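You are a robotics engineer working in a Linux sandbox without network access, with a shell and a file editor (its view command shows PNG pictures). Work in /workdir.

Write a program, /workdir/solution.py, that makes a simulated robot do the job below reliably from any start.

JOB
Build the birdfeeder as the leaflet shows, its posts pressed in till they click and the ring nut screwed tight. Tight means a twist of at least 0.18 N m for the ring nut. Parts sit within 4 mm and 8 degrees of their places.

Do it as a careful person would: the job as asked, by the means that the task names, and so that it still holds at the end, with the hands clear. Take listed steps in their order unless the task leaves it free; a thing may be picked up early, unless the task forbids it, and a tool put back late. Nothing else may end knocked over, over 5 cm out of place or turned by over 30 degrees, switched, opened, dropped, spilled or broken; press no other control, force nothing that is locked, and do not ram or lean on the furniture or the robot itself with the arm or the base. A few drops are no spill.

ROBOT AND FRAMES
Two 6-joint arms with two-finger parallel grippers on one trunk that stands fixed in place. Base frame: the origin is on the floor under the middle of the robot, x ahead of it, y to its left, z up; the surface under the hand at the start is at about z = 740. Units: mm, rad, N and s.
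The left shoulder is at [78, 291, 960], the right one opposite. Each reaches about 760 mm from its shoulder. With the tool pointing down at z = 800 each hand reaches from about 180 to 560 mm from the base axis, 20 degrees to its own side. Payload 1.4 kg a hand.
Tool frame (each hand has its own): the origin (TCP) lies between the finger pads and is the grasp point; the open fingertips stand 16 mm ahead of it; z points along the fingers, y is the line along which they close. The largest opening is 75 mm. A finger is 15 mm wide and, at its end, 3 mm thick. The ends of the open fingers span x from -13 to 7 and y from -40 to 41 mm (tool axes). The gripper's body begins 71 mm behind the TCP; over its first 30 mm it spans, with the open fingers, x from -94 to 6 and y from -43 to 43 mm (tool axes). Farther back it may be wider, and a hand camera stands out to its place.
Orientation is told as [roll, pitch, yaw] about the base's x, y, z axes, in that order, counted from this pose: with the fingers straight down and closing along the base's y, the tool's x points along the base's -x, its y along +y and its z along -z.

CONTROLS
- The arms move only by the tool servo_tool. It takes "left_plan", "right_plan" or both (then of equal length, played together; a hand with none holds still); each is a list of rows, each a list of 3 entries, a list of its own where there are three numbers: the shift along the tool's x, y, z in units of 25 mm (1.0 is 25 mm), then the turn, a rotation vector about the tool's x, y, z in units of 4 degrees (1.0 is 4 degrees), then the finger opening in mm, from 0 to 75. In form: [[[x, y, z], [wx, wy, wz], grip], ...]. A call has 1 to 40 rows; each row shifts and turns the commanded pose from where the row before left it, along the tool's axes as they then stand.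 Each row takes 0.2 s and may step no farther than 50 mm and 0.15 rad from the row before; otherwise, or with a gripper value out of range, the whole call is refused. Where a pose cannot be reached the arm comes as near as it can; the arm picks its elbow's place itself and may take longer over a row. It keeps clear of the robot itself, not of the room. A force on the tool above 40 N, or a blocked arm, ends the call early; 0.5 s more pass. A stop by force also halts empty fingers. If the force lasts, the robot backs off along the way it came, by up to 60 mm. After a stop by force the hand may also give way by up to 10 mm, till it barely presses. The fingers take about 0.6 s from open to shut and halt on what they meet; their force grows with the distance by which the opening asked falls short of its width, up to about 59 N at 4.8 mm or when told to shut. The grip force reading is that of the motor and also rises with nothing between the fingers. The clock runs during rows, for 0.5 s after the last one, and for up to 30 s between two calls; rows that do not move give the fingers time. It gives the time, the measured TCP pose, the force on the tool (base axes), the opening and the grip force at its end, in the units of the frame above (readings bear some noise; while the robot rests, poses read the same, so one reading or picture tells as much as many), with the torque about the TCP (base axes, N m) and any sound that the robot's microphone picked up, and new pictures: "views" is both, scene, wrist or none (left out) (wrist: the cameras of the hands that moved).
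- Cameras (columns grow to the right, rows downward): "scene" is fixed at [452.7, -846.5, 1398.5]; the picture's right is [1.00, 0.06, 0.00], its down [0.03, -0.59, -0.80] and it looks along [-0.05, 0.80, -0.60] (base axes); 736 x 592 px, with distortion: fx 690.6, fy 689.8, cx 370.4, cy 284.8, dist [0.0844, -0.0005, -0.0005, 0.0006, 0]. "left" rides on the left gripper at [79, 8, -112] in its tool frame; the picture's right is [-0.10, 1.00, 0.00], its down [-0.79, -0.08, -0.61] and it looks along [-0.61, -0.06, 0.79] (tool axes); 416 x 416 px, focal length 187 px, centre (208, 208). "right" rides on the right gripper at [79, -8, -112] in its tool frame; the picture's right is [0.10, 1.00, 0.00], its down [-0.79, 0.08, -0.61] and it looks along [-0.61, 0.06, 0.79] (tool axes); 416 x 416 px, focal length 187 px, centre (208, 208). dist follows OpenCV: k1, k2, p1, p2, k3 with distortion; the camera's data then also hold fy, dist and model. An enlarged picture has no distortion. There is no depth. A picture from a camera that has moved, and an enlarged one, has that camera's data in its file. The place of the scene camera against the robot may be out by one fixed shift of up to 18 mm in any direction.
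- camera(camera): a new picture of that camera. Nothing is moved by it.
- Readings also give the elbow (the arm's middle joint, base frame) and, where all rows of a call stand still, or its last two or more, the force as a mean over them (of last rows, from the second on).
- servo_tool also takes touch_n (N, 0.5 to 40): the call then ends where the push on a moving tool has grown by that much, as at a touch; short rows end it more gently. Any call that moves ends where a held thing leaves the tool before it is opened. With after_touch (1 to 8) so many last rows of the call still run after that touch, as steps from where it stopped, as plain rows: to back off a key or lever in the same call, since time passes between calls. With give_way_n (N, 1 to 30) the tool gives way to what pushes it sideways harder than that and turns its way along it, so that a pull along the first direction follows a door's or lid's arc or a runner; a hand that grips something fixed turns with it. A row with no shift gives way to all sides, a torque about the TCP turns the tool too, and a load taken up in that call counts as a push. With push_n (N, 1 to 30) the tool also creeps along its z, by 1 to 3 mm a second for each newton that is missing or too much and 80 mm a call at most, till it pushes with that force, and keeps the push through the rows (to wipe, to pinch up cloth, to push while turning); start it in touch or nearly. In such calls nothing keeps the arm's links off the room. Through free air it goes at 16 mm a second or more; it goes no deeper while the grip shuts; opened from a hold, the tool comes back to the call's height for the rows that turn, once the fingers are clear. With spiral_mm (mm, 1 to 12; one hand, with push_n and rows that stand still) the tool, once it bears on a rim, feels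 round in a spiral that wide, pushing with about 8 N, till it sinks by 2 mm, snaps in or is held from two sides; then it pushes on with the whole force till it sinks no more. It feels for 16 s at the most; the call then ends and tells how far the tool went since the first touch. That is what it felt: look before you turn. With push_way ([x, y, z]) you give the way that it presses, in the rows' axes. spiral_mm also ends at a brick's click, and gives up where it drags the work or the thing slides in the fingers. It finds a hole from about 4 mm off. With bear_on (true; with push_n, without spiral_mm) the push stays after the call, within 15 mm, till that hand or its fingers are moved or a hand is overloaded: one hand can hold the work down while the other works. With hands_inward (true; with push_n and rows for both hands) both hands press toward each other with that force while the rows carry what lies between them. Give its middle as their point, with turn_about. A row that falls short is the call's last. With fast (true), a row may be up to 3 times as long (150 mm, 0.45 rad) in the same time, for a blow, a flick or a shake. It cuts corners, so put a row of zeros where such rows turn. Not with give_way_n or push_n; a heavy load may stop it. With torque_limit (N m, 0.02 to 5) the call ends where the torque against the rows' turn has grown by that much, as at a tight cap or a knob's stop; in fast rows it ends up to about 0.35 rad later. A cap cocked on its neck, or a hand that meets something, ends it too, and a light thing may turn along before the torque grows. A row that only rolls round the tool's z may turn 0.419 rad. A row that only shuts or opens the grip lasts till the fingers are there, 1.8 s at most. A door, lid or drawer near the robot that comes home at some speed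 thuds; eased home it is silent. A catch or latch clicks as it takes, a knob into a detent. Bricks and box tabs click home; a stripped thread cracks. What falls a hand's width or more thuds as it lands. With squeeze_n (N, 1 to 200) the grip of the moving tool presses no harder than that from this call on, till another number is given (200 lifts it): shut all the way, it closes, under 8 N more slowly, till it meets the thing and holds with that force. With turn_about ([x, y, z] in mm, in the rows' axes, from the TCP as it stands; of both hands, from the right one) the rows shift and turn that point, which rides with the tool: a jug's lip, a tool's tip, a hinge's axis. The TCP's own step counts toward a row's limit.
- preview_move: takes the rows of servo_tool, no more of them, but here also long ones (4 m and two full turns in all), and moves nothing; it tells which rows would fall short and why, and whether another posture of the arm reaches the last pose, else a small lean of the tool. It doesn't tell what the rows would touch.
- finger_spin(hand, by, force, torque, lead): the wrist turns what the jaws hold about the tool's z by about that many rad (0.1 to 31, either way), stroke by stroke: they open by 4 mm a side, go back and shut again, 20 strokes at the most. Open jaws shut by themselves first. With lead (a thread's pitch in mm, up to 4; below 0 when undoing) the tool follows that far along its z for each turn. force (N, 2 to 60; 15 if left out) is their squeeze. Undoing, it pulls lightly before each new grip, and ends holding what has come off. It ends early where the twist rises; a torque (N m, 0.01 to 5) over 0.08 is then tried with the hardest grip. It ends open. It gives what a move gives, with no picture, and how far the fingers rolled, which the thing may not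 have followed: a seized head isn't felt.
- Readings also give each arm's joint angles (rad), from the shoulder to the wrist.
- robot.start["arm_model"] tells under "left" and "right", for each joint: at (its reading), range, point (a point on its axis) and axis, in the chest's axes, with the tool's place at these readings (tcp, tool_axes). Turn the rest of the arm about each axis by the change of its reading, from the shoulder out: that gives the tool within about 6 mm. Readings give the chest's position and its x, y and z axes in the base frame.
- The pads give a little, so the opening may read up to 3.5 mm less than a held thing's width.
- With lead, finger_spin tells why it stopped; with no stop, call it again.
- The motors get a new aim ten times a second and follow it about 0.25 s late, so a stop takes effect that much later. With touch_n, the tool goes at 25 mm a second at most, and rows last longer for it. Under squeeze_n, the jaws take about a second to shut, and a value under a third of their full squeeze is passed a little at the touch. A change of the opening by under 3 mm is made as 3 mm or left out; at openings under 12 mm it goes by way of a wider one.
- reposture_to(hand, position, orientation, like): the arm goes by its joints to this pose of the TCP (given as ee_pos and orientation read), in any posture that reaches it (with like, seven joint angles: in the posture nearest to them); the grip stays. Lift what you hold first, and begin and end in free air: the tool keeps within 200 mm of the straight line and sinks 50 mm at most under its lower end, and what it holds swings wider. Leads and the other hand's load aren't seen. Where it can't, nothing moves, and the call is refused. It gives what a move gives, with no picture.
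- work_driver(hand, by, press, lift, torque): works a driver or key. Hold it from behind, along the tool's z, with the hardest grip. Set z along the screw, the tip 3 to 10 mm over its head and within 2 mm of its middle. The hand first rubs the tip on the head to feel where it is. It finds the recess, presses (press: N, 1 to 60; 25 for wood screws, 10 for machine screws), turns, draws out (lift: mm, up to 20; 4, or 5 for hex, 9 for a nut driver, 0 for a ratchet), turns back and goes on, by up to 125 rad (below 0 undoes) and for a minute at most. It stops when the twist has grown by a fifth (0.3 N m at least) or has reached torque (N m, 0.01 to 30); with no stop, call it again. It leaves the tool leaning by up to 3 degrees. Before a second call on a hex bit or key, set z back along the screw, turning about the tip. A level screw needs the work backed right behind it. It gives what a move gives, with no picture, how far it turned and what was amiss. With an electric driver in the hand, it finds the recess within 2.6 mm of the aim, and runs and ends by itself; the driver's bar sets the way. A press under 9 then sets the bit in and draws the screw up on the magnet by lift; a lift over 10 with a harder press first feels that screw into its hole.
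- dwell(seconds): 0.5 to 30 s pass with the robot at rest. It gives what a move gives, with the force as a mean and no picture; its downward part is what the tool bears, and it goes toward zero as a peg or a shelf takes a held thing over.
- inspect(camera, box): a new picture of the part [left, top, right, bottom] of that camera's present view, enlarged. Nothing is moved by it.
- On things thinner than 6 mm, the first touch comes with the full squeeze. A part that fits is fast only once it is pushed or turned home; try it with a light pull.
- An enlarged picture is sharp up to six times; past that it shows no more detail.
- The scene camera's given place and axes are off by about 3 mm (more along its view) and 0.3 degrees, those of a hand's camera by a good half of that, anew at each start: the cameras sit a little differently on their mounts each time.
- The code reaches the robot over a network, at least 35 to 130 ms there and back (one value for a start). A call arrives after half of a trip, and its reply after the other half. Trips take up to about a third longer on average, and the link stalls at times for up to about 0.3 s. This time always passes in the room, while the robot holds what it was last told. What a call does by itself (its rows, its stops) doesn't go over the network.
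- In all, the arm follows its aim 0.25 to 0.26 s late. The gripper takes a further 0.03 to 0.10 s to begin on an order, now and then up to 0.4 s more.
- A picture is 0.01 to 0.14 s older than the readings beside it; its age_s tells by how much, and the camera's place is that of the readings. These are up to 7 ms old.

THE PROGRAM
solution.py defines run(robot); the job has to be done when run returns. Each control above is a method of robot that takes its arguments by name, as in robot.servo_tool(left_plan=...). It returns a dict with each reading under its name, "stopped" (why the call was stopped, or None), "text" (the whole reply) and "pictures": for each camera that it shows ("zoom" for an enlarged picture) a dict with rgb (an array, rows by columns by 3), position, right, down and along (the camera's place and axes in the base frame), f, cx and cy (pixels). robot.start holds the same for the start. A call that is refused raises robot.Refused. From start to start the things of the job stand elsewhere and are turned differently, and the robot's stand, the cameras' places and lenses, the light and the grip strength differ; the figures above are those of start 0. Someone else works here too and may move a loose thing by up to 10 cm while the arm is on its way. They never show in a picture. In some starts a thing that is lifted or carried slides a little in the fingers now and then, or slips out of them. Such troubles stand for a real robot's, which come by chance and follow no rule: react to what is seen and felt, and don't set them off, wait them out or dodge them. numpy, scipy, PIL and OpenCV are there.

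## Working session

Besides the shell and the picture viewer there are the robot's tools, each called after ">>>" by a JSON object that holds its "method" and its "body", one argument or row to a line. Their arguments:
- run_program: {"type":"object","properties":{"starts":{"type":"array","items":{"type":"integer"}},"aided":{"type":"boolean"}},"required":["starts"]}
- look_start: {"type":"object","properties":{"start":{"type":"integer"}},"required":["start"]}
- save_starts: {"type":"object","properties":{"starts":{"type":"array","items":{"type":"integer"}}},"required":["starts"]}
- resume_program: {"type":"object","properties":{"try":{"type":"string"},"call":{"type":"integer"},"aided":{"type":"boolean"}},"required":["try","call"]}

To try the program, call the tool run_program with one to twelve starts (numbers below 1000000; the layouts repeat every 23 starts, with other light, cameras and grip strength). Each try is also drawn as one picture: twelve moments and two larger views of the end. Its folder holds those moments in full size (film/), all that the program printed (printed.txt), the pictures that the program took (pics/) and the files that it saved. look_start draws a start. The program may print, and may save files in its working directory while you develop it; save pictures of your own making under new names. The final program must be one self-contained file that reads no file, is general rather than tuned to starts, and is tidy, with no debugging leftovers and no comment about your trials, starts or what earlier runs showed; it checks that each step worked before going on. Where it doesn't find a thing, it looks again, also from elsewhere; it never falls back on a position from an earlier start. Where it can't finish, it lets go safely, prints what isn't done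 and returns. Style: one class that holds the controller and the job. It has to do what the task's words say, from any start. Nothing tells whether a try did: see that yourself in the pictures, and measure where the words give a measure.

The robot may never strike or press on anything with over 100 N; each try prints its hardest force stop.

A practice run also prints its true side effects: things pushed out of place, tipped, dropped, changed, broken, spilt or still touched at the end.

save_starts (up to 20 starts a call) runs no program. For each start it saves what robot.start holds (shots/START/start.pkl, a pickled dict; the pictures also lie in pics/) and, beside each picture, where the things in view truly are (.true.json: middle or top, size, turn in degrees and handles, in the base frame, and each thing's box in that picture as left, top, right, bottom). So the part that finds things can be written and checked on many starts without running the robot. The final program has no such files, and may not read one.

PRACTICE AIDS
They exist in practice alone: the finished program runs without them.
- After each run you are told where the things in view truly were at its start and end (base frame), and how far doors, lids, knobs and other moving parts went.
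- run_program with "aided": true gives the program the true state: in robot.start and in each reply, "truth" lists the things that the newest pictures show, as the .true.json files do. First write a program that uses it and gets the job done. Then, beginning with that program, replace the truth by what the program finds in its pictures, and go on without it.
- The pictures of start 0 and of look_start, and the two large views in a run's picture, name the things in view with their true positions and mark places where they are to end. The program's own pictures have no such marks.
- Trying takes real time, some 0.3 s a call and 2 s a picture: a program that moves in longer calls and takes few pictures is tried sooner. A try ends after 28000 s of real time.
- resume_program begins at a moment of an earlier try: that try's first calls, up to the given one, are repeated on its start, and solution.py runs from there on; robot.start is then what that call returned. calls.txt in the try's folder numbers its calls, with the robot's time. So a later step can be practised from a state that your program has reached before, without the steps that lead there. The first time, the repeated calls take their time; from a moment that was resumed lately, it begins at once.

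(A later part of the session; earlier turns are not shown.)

```bash
cd /workdir && wc -l src/*.py && cat src/a_*.py src/b_*.py
```

```text
   197 src/a_geom.py
   260 src/b_models.py
   326 src/c_vision.py
   222 src/d_plan.py
   430 src/e_class.py
   406 src/f_job.py
    84 src/g_nut.py
   151 src/h_main.py
  2076 total
"""Builds the birdfeeder with two soft arms, guided by the cameras on the hands.

Poses are 4 x 4 matrices (or stacks of them) in mm. A part's own frame has its origin in the
middle of its foot and its z pointing up, as the part stands in the finished feeder.
"""
from itertools import product
from types import SimpleNamespace as Record

import cv2
import numpy as np
from numpy import cos, pi, radians, sin
from numpy.linalg import inv, norm
from scipy.ndimage import binary_fill_holes
from scipy.optimize import least_squares
from scipy.sparse.csgraph import dijkstra
from scipy.spatial.distance import cdist
from scipy.spatial.transform import Rotation

TABLE = 740.0


# ---------------------------------------------------------------- poses

def shift(x=0.0, y=0.0, z=0.0):
    x, y, z = np.broadcast_arrays(x, y, z)
    out = np.tile(np.eye(4), x.shape + (1, 1))
    out[..., :3, 3] = np.stack([x, y, z], -1)
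    return out


def about(axis, angle):
    out = np.tile(np.eye(4), np.shape(angle) + (1, 1))
    i, j = (axis + 1) % 3, (axis + 2) % 3
    out[..., i, i] = out[..., j, j] = cos(angle)
    out[..., j, i], out[..., i, j] = sin(angle), -sin(angle)
    return out


def pose(position=(0, 0, 0), rotvec=(0, 0, 0)):
    out = np.eye(4)
    out[:3, :3], out[:3, 3] = cv2.Rodrigues(np.array(rotvec, float))[0], position
    return out


def turn_of(frame):
    return Rotation.from_matrix(frame[..., :3, :3]).as_rotvec()


def carry(frame, points):
    return np.asarray(points, float) @ frame[..., :3, :3].swapaxes(-1, -2) + (
        frame[..., None, :3, 3] if frame.ndim > 2 else frame[:3, 3])


def nudged(frame, step, pivot):
    """The frame shifted by step[:3] and turned about the pivot by step[3:], in the outer axes."""
    return pose(pivot + step[:3], step[3:]) @ shift(*-pivot) @ frame


def gap(start, end):
    """The step that nudges one frame, about its origin, onto the other."""
    return np.r_[end[:3, 3] - start[:3, 3], turn_of(end @ inv(start))]


def abreast(start, end, frame):
    """The pose on the straight line through start and end that is abreast of the frame."""
    step = gap(start, end)
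    return nudged(start, step * ((frame - start)[:3, 3] @ step[:3]) / (step[:3] @ step[:3] + 1e-6), start[:3, 3])


def padded(points, margin):
    """The corners of a cube round each of the points."""
    return (points[:, None] + margin * np.array(list(product((-1, 1), repeat=3)))).reshape(-1, 3)


def yaw_of(frame):
    return np.arctan2(frame[1, 0], frame[0, 0])


def unit(vectors):
    return vectors / np.maximum(norm(vectors, axis=-1, keepdims=True), 1e-9)


def pointing(yaw, tilt):
    """The tool with its fingers swung up from straight down by tilt, toward the heading yaw."""
    return about(2, yaw) @ about(1, pi - tilt)


def read_pose(reply, hand):
    turn = Rotation.from_euler('xyz', reply[hand + '_orientation'])
    return pose(reply[hand + '_ee_pos'], turn.as_rotvec()) @ about(1, pi)


def camera_pose(picture):
    axes = Rotation.from_matrix(np.array([picture[key] for key in ('right', 'down', 'along')]).T)
    return pose(picture['position'], axes.as_rotvec())


# ---------------------------------------------------------------- arms

LOW = np.array([-2.583, -1.536, 0.4, -1.536, 0.035, -2.059])
HIGH = np.array([3.019, 2.059, 3.054, 1.536, 3.107, 2.059])
WRIST = np.array([-44, 0, -166.3])
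UPPER_ARM, FOREARM, FOREARM_ANGLE = 264, np.hypot(245, 60), np.arctan2(60, 245)
LEVERS = np.array([650, 650, 480, 280, 210, 150])
SOFTNESS = np.array([3.5, 2.7, 2.7, 50, 45, 45]) * 1e-6


def arm_model(side, values=np.zeros(14)):
    """An arm's errors: how far its root is shifted and leans, its joints' offsets, and their sag."""
    root = shift(60, 300 * side, 960) @ pose(values[:3], (*radians(values[3:5]), 0))
    return Record(side=side, root=root, offsets=radians(values[5:11]), sag=radians(values[11:14]))


def bending(model, joints):
    """How far the joints truly stand from their readings."""
    upper, fore, hand = np.moveaxis(np.cumsum(joints[..., 1:4], -1), -1, 0)
    at_wrist = 1.7 * sin(hand) - 0.4 * cos(hand)
    at_elbow = at_wrist + 4.4 * sin(fore) - 1.1 * cos(fore)
    out = np.zeros_like(joints) + model.offsets
    out[..., 1:4] += model.sag * np.stack([at_elbow + 7.9 * sin(upper), at_elbow, at_wrist], -1)
    return out


def links(model, joints):
    """Frames of the upper arm, forearm, wrist and tool for these joint readings."""
    side, q = model.side, np.moveaxis(joints + bending(model, joints), -1, 0)
    upper = model.root @ about(2, -side * q[0]) @ shift(20) @ about(1, q[1])
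    fore = upper @ shift(z=UPPER_ARM) @ about(1, q[2] - pi / 2)
    wrist = fore @ shift(245, 0, 60) @ about(1, q[3] - pi / 2)
    tool = (wrist @ shift(z=-74) @ about(0, side * (q[4] - pi / 2)) @ about(2, side * q[5])
            @ about(1, pi) @ shift(*-WRIST))
    return upper, fore, wrist, tool


def joints_for(model, tool):
    """Joint readings for tool poses; the elbow comes out straight where they are too far off."""
    side, tool = model.side, inv(model.root) @ tool
    x, y, z = np.moveaxis((tool @ shift(*WRIST))[..., :3, 3], -1, 0)
    heading = np.arctan2(y, x)
    m = about(2, -heading) @ tool @ about(1, pi)
    pitch = np.arctan2(m[..., 0, 2], m[..., 2, 2])
    out, up = np.hypot(x, y) - 20 + 74 * sin(pitch), z + 74 * cos(pitch)
    bend = np.arccos(np.clip((out ** 2 + up ** 2 - UPPER_ARM ** 2 - FOREARM ** 2)
                             / (2 * UPPER_ARM * FOREARM), -1, 1))
    shoulder = np.arctan2(out, up) - np.arctan2(FOREARM * sin(bend), UPPER_ARM + FOREARM * cos(bend))
    elbow = bend + FOREARM_ANGLE
    true = np.stack([-side * heading, shoulder, elbow, pitch + pi - shoulder - elbow,
                     pi / 2 - side * np.arcsin(np.clip(m[..., 1, 2], -1, 1)),
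                     side * np.arctan2(m[..., 1, 0], m[..., 1, 1])], -1)
    return true - bending(model, true - bending(model, true))


def winding(model, joints, point, force):
    """How far past these readings the soft joints must be aimed to exert the force at a point."""
    local = carry(inv(links(model, joints)[3]), [point])
    levers = (carry(links(model, joints + 1e-4 * np.eye(6))[3], local)[:, 0] - point) / 1e-4
    return SOFTNESS * (levers @ force)


def leeway(joints):
    return np.minimum(joints - LOW, HIGH - joints).min(-1)


def balls_along(start, end, radius, pitch):
    """Rows of x, y, z and radius."""
    count = int(np.ceil(norm(np.subtract(end, start)) / pitch)) + 1
    return np.c_[np.linspace(start, end, count), np.full(count, radius)]


FINGER = np.vstack([
    balls_along((back + r, r, z), (7 - r, r, z), r, max(5, 1.5 * r))
    for z, back, r in ((14.5, -7, 1.5), (10, -11, 2), (4, -16, 2.7), (-3, -22, 3.4), (-11, -29, 4.3),
                       (-20, -37, 6), (-31, -48, 8.5), (-44, -66, 11), (-55, -94, 12))])
PALM = np.vstack([balls_along((-85, y, -74), (-5, y, -74), 14, 16) for y in (-34, -17, 0, 17, 34)]
                 + [balls_along((-44, 0, -105), (-44, 0, -165), 33, 20),
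                    balls_along((-80, 0, -100), (-80, 0, -100), 20, 20),
                    balls_along((-10, 0, -122), (70, 0, -122), 11, 10)])
ARM = (balls_along((0, 0, 170), (0, 0, 264), 55, 50),
       np.vstack([balls_along((0, 0, 0), (60, 0, 60), 58, 45), balls_along((100, 0, 60), (245, 0, 60), 46, 36)]),
       np.vstack([balls_along((45, 0, -74), (75, 0, -74), 48, 30), balls_along((0, 0, 0), (30, 0, -35), 44, 30)]))


def hand_balls(side, opening):
    finger = FINGER + (0, opening / 2, 0, 0)
    return np.vstack([finger, finger * (1, -1, 1, 1), PALM, [(86, 8 * side, -121, 21)]])


def placed_balls(frames, balls):
    radii = np.broadcast_to(balls[:, 3:], frames.shape[:-2] + (len(balls), 1))
    return np.concatenate([carry(frames, balls[:, :3]), radii], -1)


def arm_balls(model, joints, tool_balls):
    return np.concatenate([placed_balls(frames, balls) for frames, balls
                           in zip(links(model, joints), ARM + (tool_balls,))], -2)


# ---------------------------------------------------------------- shapes

SIGNS = (-1, 1)
CORNERS = list(product(SIGNS, SIGNS))


def line(start, end, count, radius=0.0, core=0.0):
    """Samples of a sharp edge or, given a radius, of a bar that is rounded about a square core."""
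    start, end = np.array(start, float), np.array(end, float)
    return [('edges', (*point, *unit(end - start), radius, core))
            for point in np.linspace(start, end, count + 2)[1:-1]]


def circle(x, y, z, r, count):
    return [('edges', (x + r * cos(a), y + r * sin(a), z, -sin(a), cos(a), 0, 0, 0))
            for a in np.arange(count) * 2 * pi / count]


def square(x, y, z, half, count):
    return sum((line((x - half, y + k * half, z), (x + half, y + k * half, z), count)
                + line((x + k * half, y - half, z), (x + k * half, y + half, z), count)
                for k in SIGNS), [])


def risers(x, y, foot, top, half_x, half_y, count):
    return sum((line((x + i * half_x, y + j * half_y, foot), (x + i * half_x, y + j * half_y, top), count)
                for i, j in CORNERS), [])


def block(x, y, foot, top, half_x, half_y):
    return [('blocks', (x, y, (foot + top) / 2, half_x, half_y, (top - foot) / 2))]


def lathe(x, y, foot, top, foot_r, top_r, count=0):
    """A solid of revolution, with so many samples on each side of its outline."""
    slope = (top_r - foot_r) / (top - foot)
    return [('lathes', (x, y, foot, top, foot_r, slope))] + [
        ('flanks', (x, y, z, foot_r + slope * (z - foot), slope, k))
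        for z in np.linspace(foot, top, count + 2)[1:-1] for k in SIGNS]


def shape_of(*pieces):
    """Collects edges for fitting pictures and solids for hiding and for collisions."""
    rows = sum(pieces, [])
    shape = Record(**{name: np.array([row for kind, row in rows if kind == name], float).reshape(-1, width)
                      for name, width in (('edges', 8), ('flanks', 6), ('blocks', 6), ('lathes', 6))})
    bounds = [(b[:3], b[3:]) for b in shape.blocks]
    for x, y, foot, top, r, slope in shape.lathes:
        r = max(r, r + slope * (top - foot))
        bounds.append((np.array([x, y, (foot + top) / 2]), np.array([r, r, (top - foot) / 2])))
    shape.low = np.min([middle - half for middle, half in bounds], 0)
    shape.high = np.max([middle + half for middle, half in bounds], 0)
    shape.middle = (shape.low + shape.high) / 2
    return shape


def joined(shape, *others):
    """One shape made of this one and of others, given as (shape, pose), that stand square on it."""
    pieces = []
    for part, where in ((shape, np.eye(4)),) + others:
        turn = where[:3, :3]
        pieces += [('edges', (*carry(where, e[:3]), *turn @ e[3:6], *e[6:])) for e in part.edges]
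        pieces += [('flanks', (*carry(where, f[:3]), *f[3:])) for f in part.flanks]
        pieces += [('blocks', (*carry(where, b[:3]), *np.abs(turn) @ b[3:])) for b in part.blocks]
        pieces += [('lathes', (*carry(where, c[:3]), c[3] + where[2, 3], *c[4:])) for c in part.lathes]
    return shape_of(pieces)


def hulls(shape):
    """Corner points of each of the shape's solids."""
    angles = np.arange(12) * pi / 6
    return [b[:3] + b[3:] * list(product(SIGNS, repeat=3)) for b in shape.blocks] + [
        np.vstack([np.c_[x + radius * cos(angles), y + radius * sin(angles), np.full(12, z)]
                   for z, radius in ((foot, r), (top, r + slope * (top - foot)))])
        for x, y, foot, top, r, slope in shape.lathes]


def balls_of(shape):
    """Balls that cover the shape, for when it is carried."""
    pitch = np.clip(np.prod(np.sort(shape.high - shape.low)[1:]) ** 0.5 / 7, 9, 24)
    counts = np.ceil((shape.high - shape.low) / pitch).astype(int)
    cell = (shape.high - shape.low) / counts
    points = shape.low + cell * (np.indices(counts).reshape(3, -1).T + 0.5)
    points = points[distance(shape, points) < 0.45 * pitch]
    return np.c_[points, np.full(len(points), 0.6 * cell.max())]


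def distance(shape, points):
    """Signed distance from points in the shape's frame to its solids."""
    p = points[:, None]
    beyond = np.abs(p - shape.blocks[:, :3]) - shape.blocks[:, 3:]
    x, y, foot, top, r, slope = shape.lathes.T
    out, up, height = np.hypot(p[..., 0] - x, p[..., 1] - y) - r, p[..., 2] - foot, top - foot
    nearest = np.clip((out * slope + up) / (1 + slope ** 2), 0, height)
    wall = np.hypot(out - slope * nearest, up - nearest)
    return np.c_[norm(np.maximum(beyond, 0), axis=-1) + np.minimum(beyond.max(-1), 0),
                 np.where(out > slope * np.clip(up, 0, height), wall, np.max([-up, up - height, -wall], 0))].min(1)


FLOOR, RIM, SOCKET_TOP, RING_TOP, ROD_TOP = 8.5, 24.0, 21.9, 16.1, 222.0
POST_SHOULDER, POST_TOP, PANE_TOP, EYE = 125.7, 136.0, 108.0, 28.0


def base_shape():
    pieces = [square(0, 0, RIM, 115, 36), square(0, 0, RIM, 99, 30), square(0, 0, 0.8, 115, 12),
              risers(0, 0, 0, RIM, 115, 115, 4), block(0, 0, 0, FLOOR, 115, 115),
              lathe(0, 0, FLOOR, 180, 2.95, 2.95, 28), lathe(0, 0, 180, ROD_TOP - 0.8, 2.95, 2.95, 24),
              circle(0, 0, ROD_TOP, 2.2, 16)]
    for k in SIGNS:
        pieces += [block(107 * k, 0, 0, RIM, 8, 115), block(0, 107 * k, 0, RIM, 115, 8),
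                   circle(79 * k, -79, RING_TOP, 21.4, 24), circle(79 * k, -79, RING_TOP, 18.4, 24),
                   circle(79 * k, -79, FLOOR, 21.4, 12), lathe(79 * k, -79, FLOOR, RING_TOP, 21.4, 21.4)]
    for i, j in CORNERS:
        x, y = 45 * i, 45 * j
        pieces += [square(x, y, SOCKET_TOP, 13.4, 7), square(x, y, SOCKET_TOP, 9.4, 5),
                   square(x, y, FLOOR, 13.4, 4), risers(x, y, FLOOR, SOCKET_TOP, 13.4, 13.4, 3),
                   block(x, y, 0, SOCKET_TOP, 13.4, 13.4),
                   circle(35 * i, 107 * j, RIM, 3.3, 8), circle(107 * j, 35 * i, RIM, 3.3, 8)]
    return shape_of(*pieces)


def post_shape(half=8.85, groove=2.05):
    pieces = [risers(0, 0, 1, POST_SHOULDER, half, half, 16), square(0, 0, 0, half, 10),
              risers(0, 0, 15, POST_SHOULDER, groove, half, 7),
              risers(0, 0, 15, POST_SHOULDER, half, groove, 7), block(0, 0, 0, POST_SHOULDER, half, half),
              square(0, 0, 15, half, 4), lathe(0, 0, POST_SHOULDER, POST_TOP, 5, 5, 3), circle(0, 0, POST_TOP, 4.5, 16)]
    for i, j in CORNERS:
        corner = (i * half, j * half, POST_SHOULDER)
        pieces += [line((i * groove, j * half, POST_SHOULDER), corner, 3),
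                   line((i * half, j * groove, POST_SHOULDER), corner, 3)]
    return shape_of(*pieces)


def pane_shape(half=39.2, thick=1.4):
    return shape_of(block(0, 0, 0, PANE_TOP, half, thick), risers(0, 0, 0, PANE_TOP, half, thick, 22),
                    *(line((-half, k * thick, z), (half, k * thick, z), 18)
                      for k in SIGNS for z in (0, PANE_TOP)))


def perch_shape(half=52, thick=6, edge=4, bar=36.1, leg=3):
    core, end = thick - edge, half - thick
    pieces = [block(0, 0, bar - thick, bar + thick, end, core), block(0, 0, bar - core, bar + core, end, thick),
              block(0, 0, bar - 4.3, bar + 4.3, half - 2, 4.3), line((-end, 0, bar), (end, 0, bar), 30, edge, core)]
    for k in SIGNS:
        pieces += [lathe(35 * k, 0, 0, bar - thick, leg, leg, 9), circle(35 * k, 0, 0, leg, 10),
                   line((k * end, -core, bar), (k * end, core, bar), 3, edge, core),
                   line((k * end, 0, bar - core), (k * end, 0, bar + core), 3, edge, core)]
    return shape_of(*pieces)


def frame_shape(outer=59, inner=30.1, top=12):
    middle, half = (outer + inner) / 2, (outer - inner) / 2
    return shape_of(risers(0, 0, 0, top, outer, outer, 3),
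                    *(square(0, 0, z, outer, 24) + square(0, 0, z, inner, 12) for z in (0.3, top)),
                    *(block(k * middle, 0, 0, top, half, outer) + block(0, k * middle, 0, top, outer, half)
                      for k in SIGNS),
                    *(circle(45 * i, 45 * j, top, 5.5, 14) for i, j in CORNERS))


def roof_shape(half=85, brim=6, eaves=11, knob=14.9, neck=46.2, top=66.3):
    steps = [(z, half + (knob - half) * (z - eaves) / (neck - eaves)) for z in (eaves, 22, 34)]
    return shape_of(square(0, 0, brim, half, 30), square(0, 0, eaves, half, 30),
                    *(block(0, 0, brim, z, a, a) for z, a in steps), lathe(0, 0, eaves, neck, half, knob),
                    block(0, 0, 0, brim, 29, 29), lathe(0, 0, neck, top, knob, knob, 8),
                    circle(0, 0, top, knob, 30), circle(0, 0, top, 3.5, 16), circle(0, 0, neck, knob, 12))


def cup_shape(foot=16.6, rim=19.6, top=25.6):
    return shape_of(circle(0, 0, top, rim, 40), circle(0, 0, top + 1, rim - 1.6, 16), circle(0, 0, 0, foot, 30),
                    lathe(0, 0, 0, top, foot, rim, 10), lathe(0, 0, top, top + 1, rim, rim - 1.6))


def barrel_pieces(radius=8.87, length=12.9):
    return [lathe(0, 0, 0, length, radius, radius, 8), lathe(0, 0, length, length + 4, radius, 6, 2),
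            circle(0, 0, 0, radius, 28), circle(0, 0, length, radius, 12), circle(0, 0, 0, 3.9, 10)]


def nut_shape(eye=EYE, ring=11.7, wire=3.3):
    pieces = barrel_pieces()
    for a in np.arange(32) * pi / 16:
        x, z = ring * cos(a), eye + ring * sin(a)
        pieces += [[('edges', (x, 0, z, -sin(a), 0, cos(a), wire, 0))]]
    for a in np.arange(12) * pi / 6:
        z = eye + ring * sin(a)
        pieces += [block(ring * cos(a), 0, z - 2, z + 2, 2, wire - 0.5)]
    return shape_of(*pieces)


def rack_shape(near=-233, far=26, half=135, top=18):
    corners = [(near, -half), (far, -half), (far, half), (near, half)]
    return shape_of(block((near + far) / 2, 0, 0, top, (far - near) / 2, half),
                    *(circle(x, y, top, 3.3, 6) for x in (-211, -161) for y in (-105, -35, 35, 105)),
                    *(line((*corners[k - 1], z), (*corners[k], z), 30) for k in range(4) for z in (0.5, top)))


def fingers_shape(opening):
    pieces = [block(-44, 0, -86, -62, 50, 46)]
    for k in SIGNS:
        tip, heel, root, crest, knee, top = ((x, k * (opening / 2 + y), z) for x, y, z in (
            (5.7, 0.2, 14.6), (-7.3, 0.2, 14.6), (-44.4, 2, -28.1),
            (5.7, 2.9, 13.6), (5.6, 7.6, -12.1), (5.6, 23.7, -50.1)))
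        pieces += [line(tip, heel, 6), line(heel, root, 20), line(crest, knee, 14), line(knee, top, 20),
                   line(tip, (*crest[:2], tip[2]), 3)]
    return shape_of(*pieces)


SHAPES = {
    'base': base_shape(), 'rack': rack_shape(), 'post': post_shape(), 'pane': pane_shape(),
    'perch': perch_shape(), 'frame': frame_shape(), 'roof': roof_shape(), 'nut': nut_shape(), 'cup': cup_shape(),
    'cone': shape_of(circle(0, 0, 0, 30, 40), circle(0, 0, 2.85, 30, 40), circle(0, 0, 42, 9, 24),
                     circle(0, 0, 42, 3.66, 16), lathe(0, 0, 0, 2.85, 30, 30),
                     lathe(0, 0, 2.85, 26, 30, 9, 10), lathe(0, 0, 26, 42, 9, 9, 8)),
    'washer': shape_of(circle(0, 0, 5, 13, 40), circle(0, 0, 0, 13, 40), circle(0, 0, 5, 3.54, 20),
                       lathe(0, 0, 0, 5, 13, 13, 2)),
}
BARREL = shape_of(*barrel_pieces())
CHEST = shape_of(block(0, 0, 770, 872, 168, 470), block(-60, 0, 870, 1900, 110, 90), block(0, 0, 1400, 1900, 200, 200),
                 *(lathe(60, 300 * k, 850, 1000, 75, 75) for k in SIGNS))
LEAFLET = shape_of(block(800, 0, TABLE, 880, 190, 350), block(830, 0, TABLE, 1020, 150, 350))
UNSEEN = {'base': shape_of(block(560, 0, TABLE, TABLE + ROD_TOP, 280, 280)),
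          'rack': shape_of(block(550, 0, TABLE, TABLE + POST_TOP, 300, 700))}
RACK_PLACES = {'post': [shift(0, y, 4) for y in (105, 35, -35, -105)],
               'pane': [shift(x, y, 4) @ about(2, pi / 2) for x in (-109, -57) for y in (62, -62)]}
FULL_RACK = joined(SHAPES['rack'], *((SHAPES[kind], place) for kind in RACK_PLACES for place in RACK_PLACES[kind]))

COUNTS = dict(base=1, rack=1, roof=1, frame=1, cone=1, cup=2, perch=4, washer=1, nut=1, post=4)


def yaws(span, pitch):
    return about(2, radians(np.arange(0, span, pitch)))


def attitudes(kind):
    """The ways in which a loose thing may rest on the table, each with the turns that differ."""
    if kind == 'nut':
        rests = [shift(z=z) @ about(0, lean) @ about(2, roll) @ shift(z=-18) for z, lean, roll
                 in ((8.7, pi / 2, -0.5), (8.7, pi / 2, 0), (8.7, pi / 2, 0.5), (12.4, 1.36, pi / 2))]
        return [yaws(360, 15) @ rest for rest in rests] + [yaws(180, 30)]
    if kind == 'perch':
        return [yaws(180, 10)] + [yaws(180, 10) @ shift(z=6) @ about(0, 1.49 * k) @ shift(z=-36) for k in SIGNS]
    if kind == 'post':
        return [yaws(90, 15), yaws(360, 10) @ shift(z=8.85) @ about(0, pi / 2) @ shift(z=-68)]
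    if kind == 'rack':
        return [about(2, radians(np.arange(-30, 31, 6)))]
    return [yaws(90, 9) if kind in ('base', 'roof', 'frame') else yaws(1, 1)]


def rested(kind, where):
    """The pose raised or lowered till the thing rests on the table; the nut also tips till it lies lowest."""
    axis, pivot = unit(np.cross(where[:3, 2], (0, 0, 1))), carry(where, (0, 0, 16))
    poses = np.array([nudged(where, np.r_[0, 0, 0, axis * radians(angle)], pivot)
                      for angle in (range(-25, 26) if kind == 'nut' else [0])])
    lowest = carry(poses, np.vstack(hulls(SHAPES[kind])))[..., 2].min(1)
    return shift(z=TABLE - lowest.max()) @ poses[lowest.argmax()]


def within_reach(point):
    return 150 < point[0] < 800 and abs(point[1]) < 650
```

```bash
cd /workdir && cat src/c_*.py
```

```text
# ---------------------------------------------------------------- pictures

PICTURE = 416
INDEPENDENT_SAMPLES = 20
CLOSE, NEAR, FAR = (2.5, 2, 1.5), (6, 4, 3, 2, 2, 1.5), (12, 8, 6, 4, 3, 2, 2, 1.5)


def gradients(image):
    smooth = cv2.GaussianBlur(image.astype(np.float32), (0, 0), 0.8)
    return dict(dx=cv2.Scharr(smooth, -1, 1, 0) / 32, dy=cv2.Scharr(smooth, -1, 0, 1) / 32)


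def view_of(picture, camera, balls):
    """A picture with its gradients, the camera's pose, and the hand's balls that may hide things."""
    return Record(rgb=picture['rgb'], f=picture['f'], centre=np.array([picture['cx'], picture['cy']]) - 0.5,
                  camera=camera, balls=balls[(balls[:, :3] - camera[:3, 3]) @ camera[:3, 2] > balls[:, 3] + 15],
                  **gradients(picture['rgb']))


def shadowless(view):
    """The view with gradients of hue alone."""
    return Record(**{**vars(view), **gradients(60 * np.diff(np.log(view.rgb + 12.0)))})


def pixels(view, points):
    local = carry(inv(view.camera), points)
    return local[..., :2] / np.maximum(local[..., 2:], 1e-3) * view.f + view.centre


def at_height(view, spots, height):
    rays = np.c_[(np.atleast_2d(spots) - view.centre) / view.f, np.ones(np.size(spots) // 2)] @ view.camera[:3, :3].T
    return view.camera[:3, 3] + rays * (height - view.camera[2, 3]) / np.minimum(rays[:, 2:], -1e-3)


def outline(shape, eye):
    """Points and directions of the shape's edges and contours, as seen from eye."""
    points, along, radius, core = np.split(shape.edges, (3, 6, 7), axis=1)
    out = unit(np.cross(along, points - eye))
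    out = radius * out + core * np.sign(out.round(3))
    bars = radius[:, 0] > 0
    x, y, z, r, slope, side = shape.flanks.T
    ratio = (r + slope * (eye[2] - z)) / np.maximum(np.hypot(eye[0] - x, eye[1] - y), 1e-6)
    angle = np.arctan2(eye[1] - y, eye[0] - x) + side * np.arccos(np.clip(ratio, -1, 1))
    rim = np.c_[x + r * cos(angle), y + r * sin(angle), z]
    up = unit(np.c_[slope * cos(angle), slope * sin(angle), np.ones(len(z))]) * (np.abs(ratio) < 1)[:, None]
    return np.vstack([points + out, (points - out)[bars], rim]), np.vstack([along, along[bars], up])


def hidden(shape, eye, points, grow=-0.15):
    """Which points the shape's solids hide from eye."""
    rays = points - eye
    rays[np.abs(rays) < 1e-9] = 1e-9
    middle, half = shape.blocks[:, None, :3], shape.blocks[:, None, 3:] + grow
    a, b = (middle - half - eye) / rays, (middle + half - eye) / rays
    enter, leave = np.minimum(a, b).max(2), np.maximum(a, b).min(2)
    out = ((enter < leave) & (enter < 1) & (leave > 0)).any(0)
    for x, y, foot, top, r, slope in shape.lathes:
        a, b = (foot - grow - eye[2]) / rays[:, 2], (top + grow - eye[2]) / rays[:, 2]
        enter, leave = np.maximum(np.minimum(a, b), 0), np.minimum(np.maximum(a, b), 1)
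        off, r, growth = eye[:2] - (x, y), r + grow + slope * (eye[2] - foot), slope * rays[:, 2]
        a, b = (rays[:, :2] ** 2).sum(1) - growth ** 2, rays[:, :2] @ off - r * growth
        t = np.array([enter, leave, np.clip(-b / np.where(np.abs(a) < 1e-9, 1e-9, a), enter, leave)])
        out |= (enter < leave) & (((a * t + 2 * b) * t).min(0) + off @ off < r * r)
    return out


def in_sight(view, points, obstacles):
    eye = view.camera[:3, 3]
    spots = pixels(view, points)
    seen = (spots > 3).all(1) & (spots < np.array(view.rgb.shape[1::-1]) - 4).all(1)
    seen &= (points - eye) @ view.camera[:3, 2] > 20
    rays, centres = unit(points - eye), view.balls[:, :3] - eye
    reach = np.minimum(rays @ centres.T, norm(points - eye, axis=1)[:, None])
    seen &= ((centres ** 2).sum(1) - reach * (2 * rays @ centres.T - reach) > (view.balls[:, 3] + 0.7) ** 2).all(1)
    for shape, where in obstacles:
        back = inv(where)
        seen[seen] = ~hidden(shape, carry(back, eye), carry(back, points[seen]), 0.3)
    return seen


def samples(view, shape, where, obstacles=()):
    """The shape's visible edge points: in its own frame, in the picture, and their normals there."""
    eye = carry(inv(where), view.camera[:3, 3])
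    points, along = outline(shape, eye)
    seen = ~hidden(shape, eye, points) & (norm(np.cross(along, unit(points - eye)), axis=1) > 0.2)
    seen[seen] = in_sight(view, carry(where, points[seen]), obstacles)
    points, along = points[seen], along[seen]
    spots = pixels(view, carry(where, points))
    along = unit(pixels(view, carry(where, points + 0.1 * along)) - spots)
    return points, spots, along[:, ::-1] * (-1, 1)


def edge_strength(view, spots, normals, taps=(0,)):
    """The colour gradient across edges, at several spots for each normal."""
    maps = [(spots + tap * normals[:, None, ::-1] * (1, -1)).astype(np.float32) for tap in taps]
    dx, dy = (sum(cv2.remap(d, m, None, cv2.INTER_LINEAR) for m in maps) for d in (view.dx, view.dy))
    nx, ny = normals.T.astype(np.float32)[:, :, None, None]
    return np.maximum(norm(dx * nx + dy * ny, axis=2) - norm(dx * ny - dy * nx, axis=2), 0) / len(taps)


def nearest_edges(view, spots, normals, reach):
    """How far along its normal each spot has an edge, and a weight for it."""
    steps = np.arange(-reach - 1, reach + 1.01, 0.5)
    g = edge_strength(view, spots[:, None] + steps[:, None] * normals[:, None], normals, (-1.5, 0, 1.5))
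    middle = g[:, 2:-2]
    peak = (middle >= g[:, 1:-3]) & (middle > g[:, 3:-1]) & (middle >= g[:, :-4]) & (middle >= g[:, 4:])
    score = peak * middle / (middle + 8) * np.exp(-(steps[2:-2] / reach) ** 2)
    k, rows = score.argmax(1) + 2, np.arange(len(spots))
    a, b, c = g[rows, k - 2], g[rows, k], g[rows, k + 2]
    offset = steps[k] + np.clip(0.5 * (a - c) / np.minimum(a - 2 * b + c, -1e-6), -0.5, 0.5)
    return offset, (score.max(1) > 0) * b * b / (b * b + 16)


def best_slide(view, spots, normals, reach):
    """The shift in the picture that lays the spots on edges best, and how well."""
    pick = np.linspace(0, len(spots) - 1, min(len(spots), 150)).astype(int)
    steps = np.linspace(-reach, reach, 2 * int(min(reach / 1.5, 20)) + 1)
    grid = np.stack(np.meshgrid(steps, steps), -1).reshape(-1, 2)
    g = edge_strength(view, spots[pick, None] + grid, normals[pick])
    score = (g / (g + 6)).mean(0) * np.exp(-0.15 * (grid ** 2).sum(1) / reach ** 2)
    return grid[score.argmax()], score.max()


def fit(views, shape, start, spread, obstacles=(), search=0, anchor=None, reaches=NEAR, where=None):
    """Fits the shape's pose to the edges in the views.

    spread is how far its anchor point is expected to lie from start: mm along and degrees about
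    the outer axes. The result's quality is the share of the edge points in view that were found,
    and its doubt is the covariance of a step about its pivot.
    """
    anchor = shape.middle if anchor is None else anchor
    prior = np.diag(np.r_[spread[:3], radians(spread[3:])] ** -2.0)
    where, first = start if where is None else where, carry(start, anchor)
    for reach in reaches:
        found = []
        for view in views:
            points, spots, normals = samples(view, shape, where, obstacles)
            if len(points) > 5:
                spots = spots + (best_slide(view, spots, normals, search)[0] if search else 0)
                offset, weight = nearest_edges(view, spots, normals, reach)
                found.append((view, points, spots + offset[:, None] * normals, normals, weight))
        if not found:
            return Record(pose=start, quality=0.0, count=0, seen=0, pivot=first, doubt=inv(prior))
        for scale in (0.6 * reach + search, 0.45 * reach, 0.3 * reach, 0.3 * reach):
            pivot = carry(where, anchor)
            information, good = prior.copy(), []
            pull = -prior @ np.r_[pivot - first, turn_of(where @ inv(start))]
            for view, points, targets, normals, weight in found:
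                world = carry(where, points)
                local = carry(inv(view.camera), world)
                flat = local[:, :2] / local[:, 2:]
                miss = ((targets - flat * view.f - view.centre) * normals).sum(1)
                slope = np.c_[normals, -(normals * flat).sum(1)] * view.f / local[:, 2:] @ view.camera[:3, :3].T
                slope = np.c_[slope, np.cross(world - pivot, slope)]
                trust = weight / (1 + (miss / scale) ** 2) ** 2
                trust *= min(1, INDEPENDENT_SAMPLES / (trust.sum() + 1e-9))
                information += slope.T @ (slope * trust[:, None])
                pull += slope.T @ (trust * miss)
                good += list((np.abs(miss) < 1.2) & (weight > 0.2))
            where = nudged(where, np.linalg.solve(information, pull), pivot)
        search = 0
    return Record(pose=where, quality=np.mean(good), count=sum(good), seen=len(good), pivot=pivot,
                  doubt=inv(information))


def worth(found):
    return found.count * found.quality


def doubt_at(found, point, frame=np.eye(4)):
    """A fit's covariance for a step about a point; frame is that in which the fit was made."""
    turn = frame[:3, :3]
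    change = np.block([[turn, np.cross(point - carry(frame, found.pivot), np.eye(3)) @ turn], [np.zeros((3, 3)), turn]])
    return change @ found.doubt @ change.T


def depth_doubt(view, point, spread):
    ray = np.r_[unit(point - view.camera[:3, 3]) * spread, 0, 0, 0]
    return np.outer(ray, ray)


def locate(views, shape, start, spread, obstacles, anchor, slide, enough=0.8, plane=(0, 1)):
    """Fits from beginnings up to slide mm off along two outer axes, till a fit is good enough."""
    scale = views[0].f / norm(views[0].camera[:3, 3] - carry(start, anchor))
    best = fit(views, shape, start, spread, obstacles, slide * scale, anchor, FAR)
    count = int(np.clip((slide * scale / 9) ** 2, 4, 36))
    for k in range(count):
        if best.quality > enough:
            break
        step = np.r_[0, 0, 0, radians(spread[3:]) * sin(k * np.array([1.7, 2.9, 4.1]))]
        step[list(plane)] = np.array([cos(2.4 * k), sin(2.4 * k)]) * slide * np.sqrt(k / count)
        found = fit(views, shape, start, spread, obstacles, np.clip(slide * scale / count ** 0.5, 6, 24), anchor, FAR,
                    nudged(start, step, carry(start, anchor)))
        best = max(best, found, key=worth)
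    return best


CALIBRATION_SPREAD = np.r_[[12] * 3, [0.7] * 2, 0.8, 1, 1, [2.5] * 3, 0.1, 0.15, 0.5, [0.4] * 3, radians([0.2] * 3)]


def level(where):
    return shift(*where[:2, 3], TABLE) @ about(2, yaw_of(where))


def calibration(side, mount, sightings, datum=None):
    """The arm model and camera mount that explain the sightings, and each sighting's miss in mm.

    A sighting holds the joint readings, the pose of a landmark on the table as the camera saw it
    there, the landmark's number, and how many mm it may be out. datum is the first landmark's pose, if known.
    """
    reads, seen, marks, spreads = (np.array(column) for column in zip(*sightings))
    marks = np.unique(marks, return_inverse=True)[1]
    as_read = links(arm_model(side), reads)[3]
    first = (as_read @ mount @ seen)[np.unique(marks, return_index=True)[1]]

    def unpacked(values):
        return arm_model(side, values), nudged(mount, values[14:20], np.zeros(3))

    def misses(values):
        model, camera = unpacked(values)
        x, y, yaw = values[20:].reshape(-1, 3)[marks].T
        tools, where = links(model, reads)[3], shift(x, y, TABLE) @ about(2, yaw)
        error = where @ inv(tools @ camera @ seen)
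        middle = (tools[..., 3] + where[..., 3])[..., None] / 2
        return np.c_[(error @ middle - middle)[:, :3, 0], turn_of(error) * 200], (tools - as_read)[:, :3, 3].mean(0)

    def costs(values):
        miss, drift = misses(values)
        tie = [] if datum is None else gap(datum, shift(*values[20:22]) @ about(2, values[22]))[[0, 1, 5]] * (2, 2, 400)
        return np.r_[(miss / spreads[:, None]).ravel(), drift / 4, tie, values[:20] / CALIBRATION_SPREAD]

    start = np.r_[np.zeros(20), np.ravel([(*where[:2, 3], yaw_of(where)) for where in first])]
    values = least_squares(costs, start, method='lm').x
    return *unpacked(values), np.abs(misses(values)[0]).max(1)


def tints(view):
    """Per pixel: the logarithms of red over green, green over blue, and green; and whether the table may show."""
    size = len(view.rgb)
    x, y, _ = at_height(view, np.indices((size, size))[::-1].reshape(2, -1).T, TABLE).T.reshape(3, size, size)
    free = np.ones((size, size), np.uint8)
    depth = (view.balls[:, :3] - view.camera[:3, 3]) @ view.camera[:3, 2]
    for spot, radius, far in zip(pixels(view, view.balls[:, :3]), view.balls[:, 3], depth):
        cv2.circle(free, tuple(int(c) for c in spot), int(1.15 * (radius + 3) * view.f / far), 0, -1)
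    red, green, blue = np.moveaxis(np.log(cv2.GaussianBlur(view.rgb.astype(np.float32), (0, 0), 0.7) + 6), 2, 0)
    return np.dstack([red - green, green - blue, green]), (free > 0) & (x > 100) & (x < 950) & (np.abs(y) < 750)


def table_tint(view):
    tint, free = tints(view)
    table = tint[free]
    table = table[table[:, 2] >= np.median(table[:, 2])]
    return np.median(table[table[:, 1] <= np.percentile(table[:, 1], 70), :2], axis=0)


def colours(view, table):
    """Masks of the parts' colours, judged against the table's tint, and of where the table may show."""
    tint, free = tints(view)
    a, b, green = np.moveaxis(tint - (*table, 0), 2, 0)
    width = int(60 * view.f / max(view.camera[2, 3] - TABLE, 100)) | 1
    shade = green - cv2.morphologyEx(green, cv2.MORPH_CLOSE, np.ones((width, width), np.uint8))
    verdant, wood = a < -0.15, (a > 0.18) & (a < 0.55) & (b > 0.05) & (b < 0.55)
    amber = (a > 0.2) & (a < 0.7) & (b > 0.3)
    masks = dict(base=wood | verdant | amber, frame=wood, post=wood, pane=amber, rack=wood | amber, roof=verdant,
                 perch=verdant, cup=binary_fill_holes(a > 0.48),
                 cone=(b > 0.45) & (a > 0) & (a < 0.33) & (b > 2.5 * a),
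                 nut=(a > -0.08) & (a < 0.45) & (b > 1.2 * a) & (b - 0.3 * shade > 0.22) & (b > 0.03),
                 washer=(shade < -0.5) & (np.abs(a) < 0.15) & (b < 0.06))
    return {kind: mask & free for kind, mask in masks.items()}, free


def silhouette(view, solids, where, border):
    """The outline of the solids filled in, with a margin round it, and its corner in the picture."""
    polygons = [pixels(view, carry(where, corners)).clip(-400, 800) for corners in solids]
    every = np.vstack(polygons)
    corner = np.floor(every.min(0)).astype(int) - border
    canvas = np.zeros((np.ceil(every.max(0)).astype(int) + border + 1 - corner)[::-1], np.uint8)
    for polygon in polygons:
        cv2.fillConvexPoly(canvas, cv2.convexHull(np.round((polygon - corner) * 8).astype(np.int32)), 1, 8, 3)
    return canvas, corner


def likeness(view, mask, free, solids, where, reach):
    """Slides the solids' silhouette over the mask. Returns the best score and the pose there."""
    inside, corner = silhouette(view, solids, where, 6)
    around = cv2.dilate(inside, np.ones((11, 11), np.uint8)) - cv2.dilate(inside, np.ones((3, 3), np.uint8))
    size = (inside.shape[1] + 2 * reach, inside.shape[0] + 2 * reach)
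    cut = np.array([[1, 0, reach - corner[0]], [0, 1, reach - corner[1]]], float)
    mask, free = (cv2.warpAffine(image, cut, size) for image in (mask, free))
    inside, around = (np.float32(image / max(image.sum(), 1)) for image in (inside, around))
    score = (cv2.matchTemplate(mask, 1.3 * inside - around, cv2.TM_CCORR)
             - 0.3 * cv2.matchTemplate(free, inside, cv2.TM_CCORR))
    _, best, _, spot = cv2.minMaxLoc(score)
    middle = carry(where, np.vstack(solids).mean(0))
    return best, shift(*(at_height(view, pixels(view, middle) + spot - reach, middle[2])[0] - middle)) @ where


def guesses(view, mask, free, solids, attitudes):
    """For each patch of the mask, the poses on the table that would explain it, the best first."""
    corners = np.vstack(solids)
    size = np.ptp(corners, axis=0).max()
    count, _, stats, centres = cv2.connectedComponentsWithStats(
        cv2.morphologyEx(mask.astype(np.uint8), cv2.MORPH_CLOSE, np.ones((3, 3), np.uint8)))
    out = []
    for (_, _, width, height, area), centre in zip(stats[1:], centres[1:]):
        scale = view.f / ((at_height(view, centre, TABLE)[0] - view.camera[:3, 3]) @ view.camera[:3, 2])
        if area < 12 or not 0.5 < max(width, height) / (size * scale) < 5:
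            continue
        shrink = min(1.0, 48 / (size * scale))
        small = Record(camera=view.camera, f=view.f * shrink, centre=(view.centre + 0.5) * shrink - 0.5)
        images = [cv2.resize(np.float32(image), None, fx=shrink, fy=shrink, interpolation=cv2.INTER_AREA)
                  for image in (mask, free)]
        options = []
        for family in attitudes:
            tries = []
            for attitude in family:
                middle = carry(attitude, corners.mean(0)) + (0, 0, TABLE)
                where = shift(*(at_height(view, centre, middle[2])[0] - middle)) @ shift(z=TABLE) @ attitude
                for reach in (int(max(width, height) * shrink / 2) + 4, 5, 2):
                    score, where = likeness(small, *images, solids, where, reach)
                tries.append(Record(score=score, pose=where))
            options.append(max(tries, key=lambda option: option.score))
        out.append(sorted(options, key=lambda option: -option.score))
    return sorted(out, key=lambda options: -options[0].score)
```

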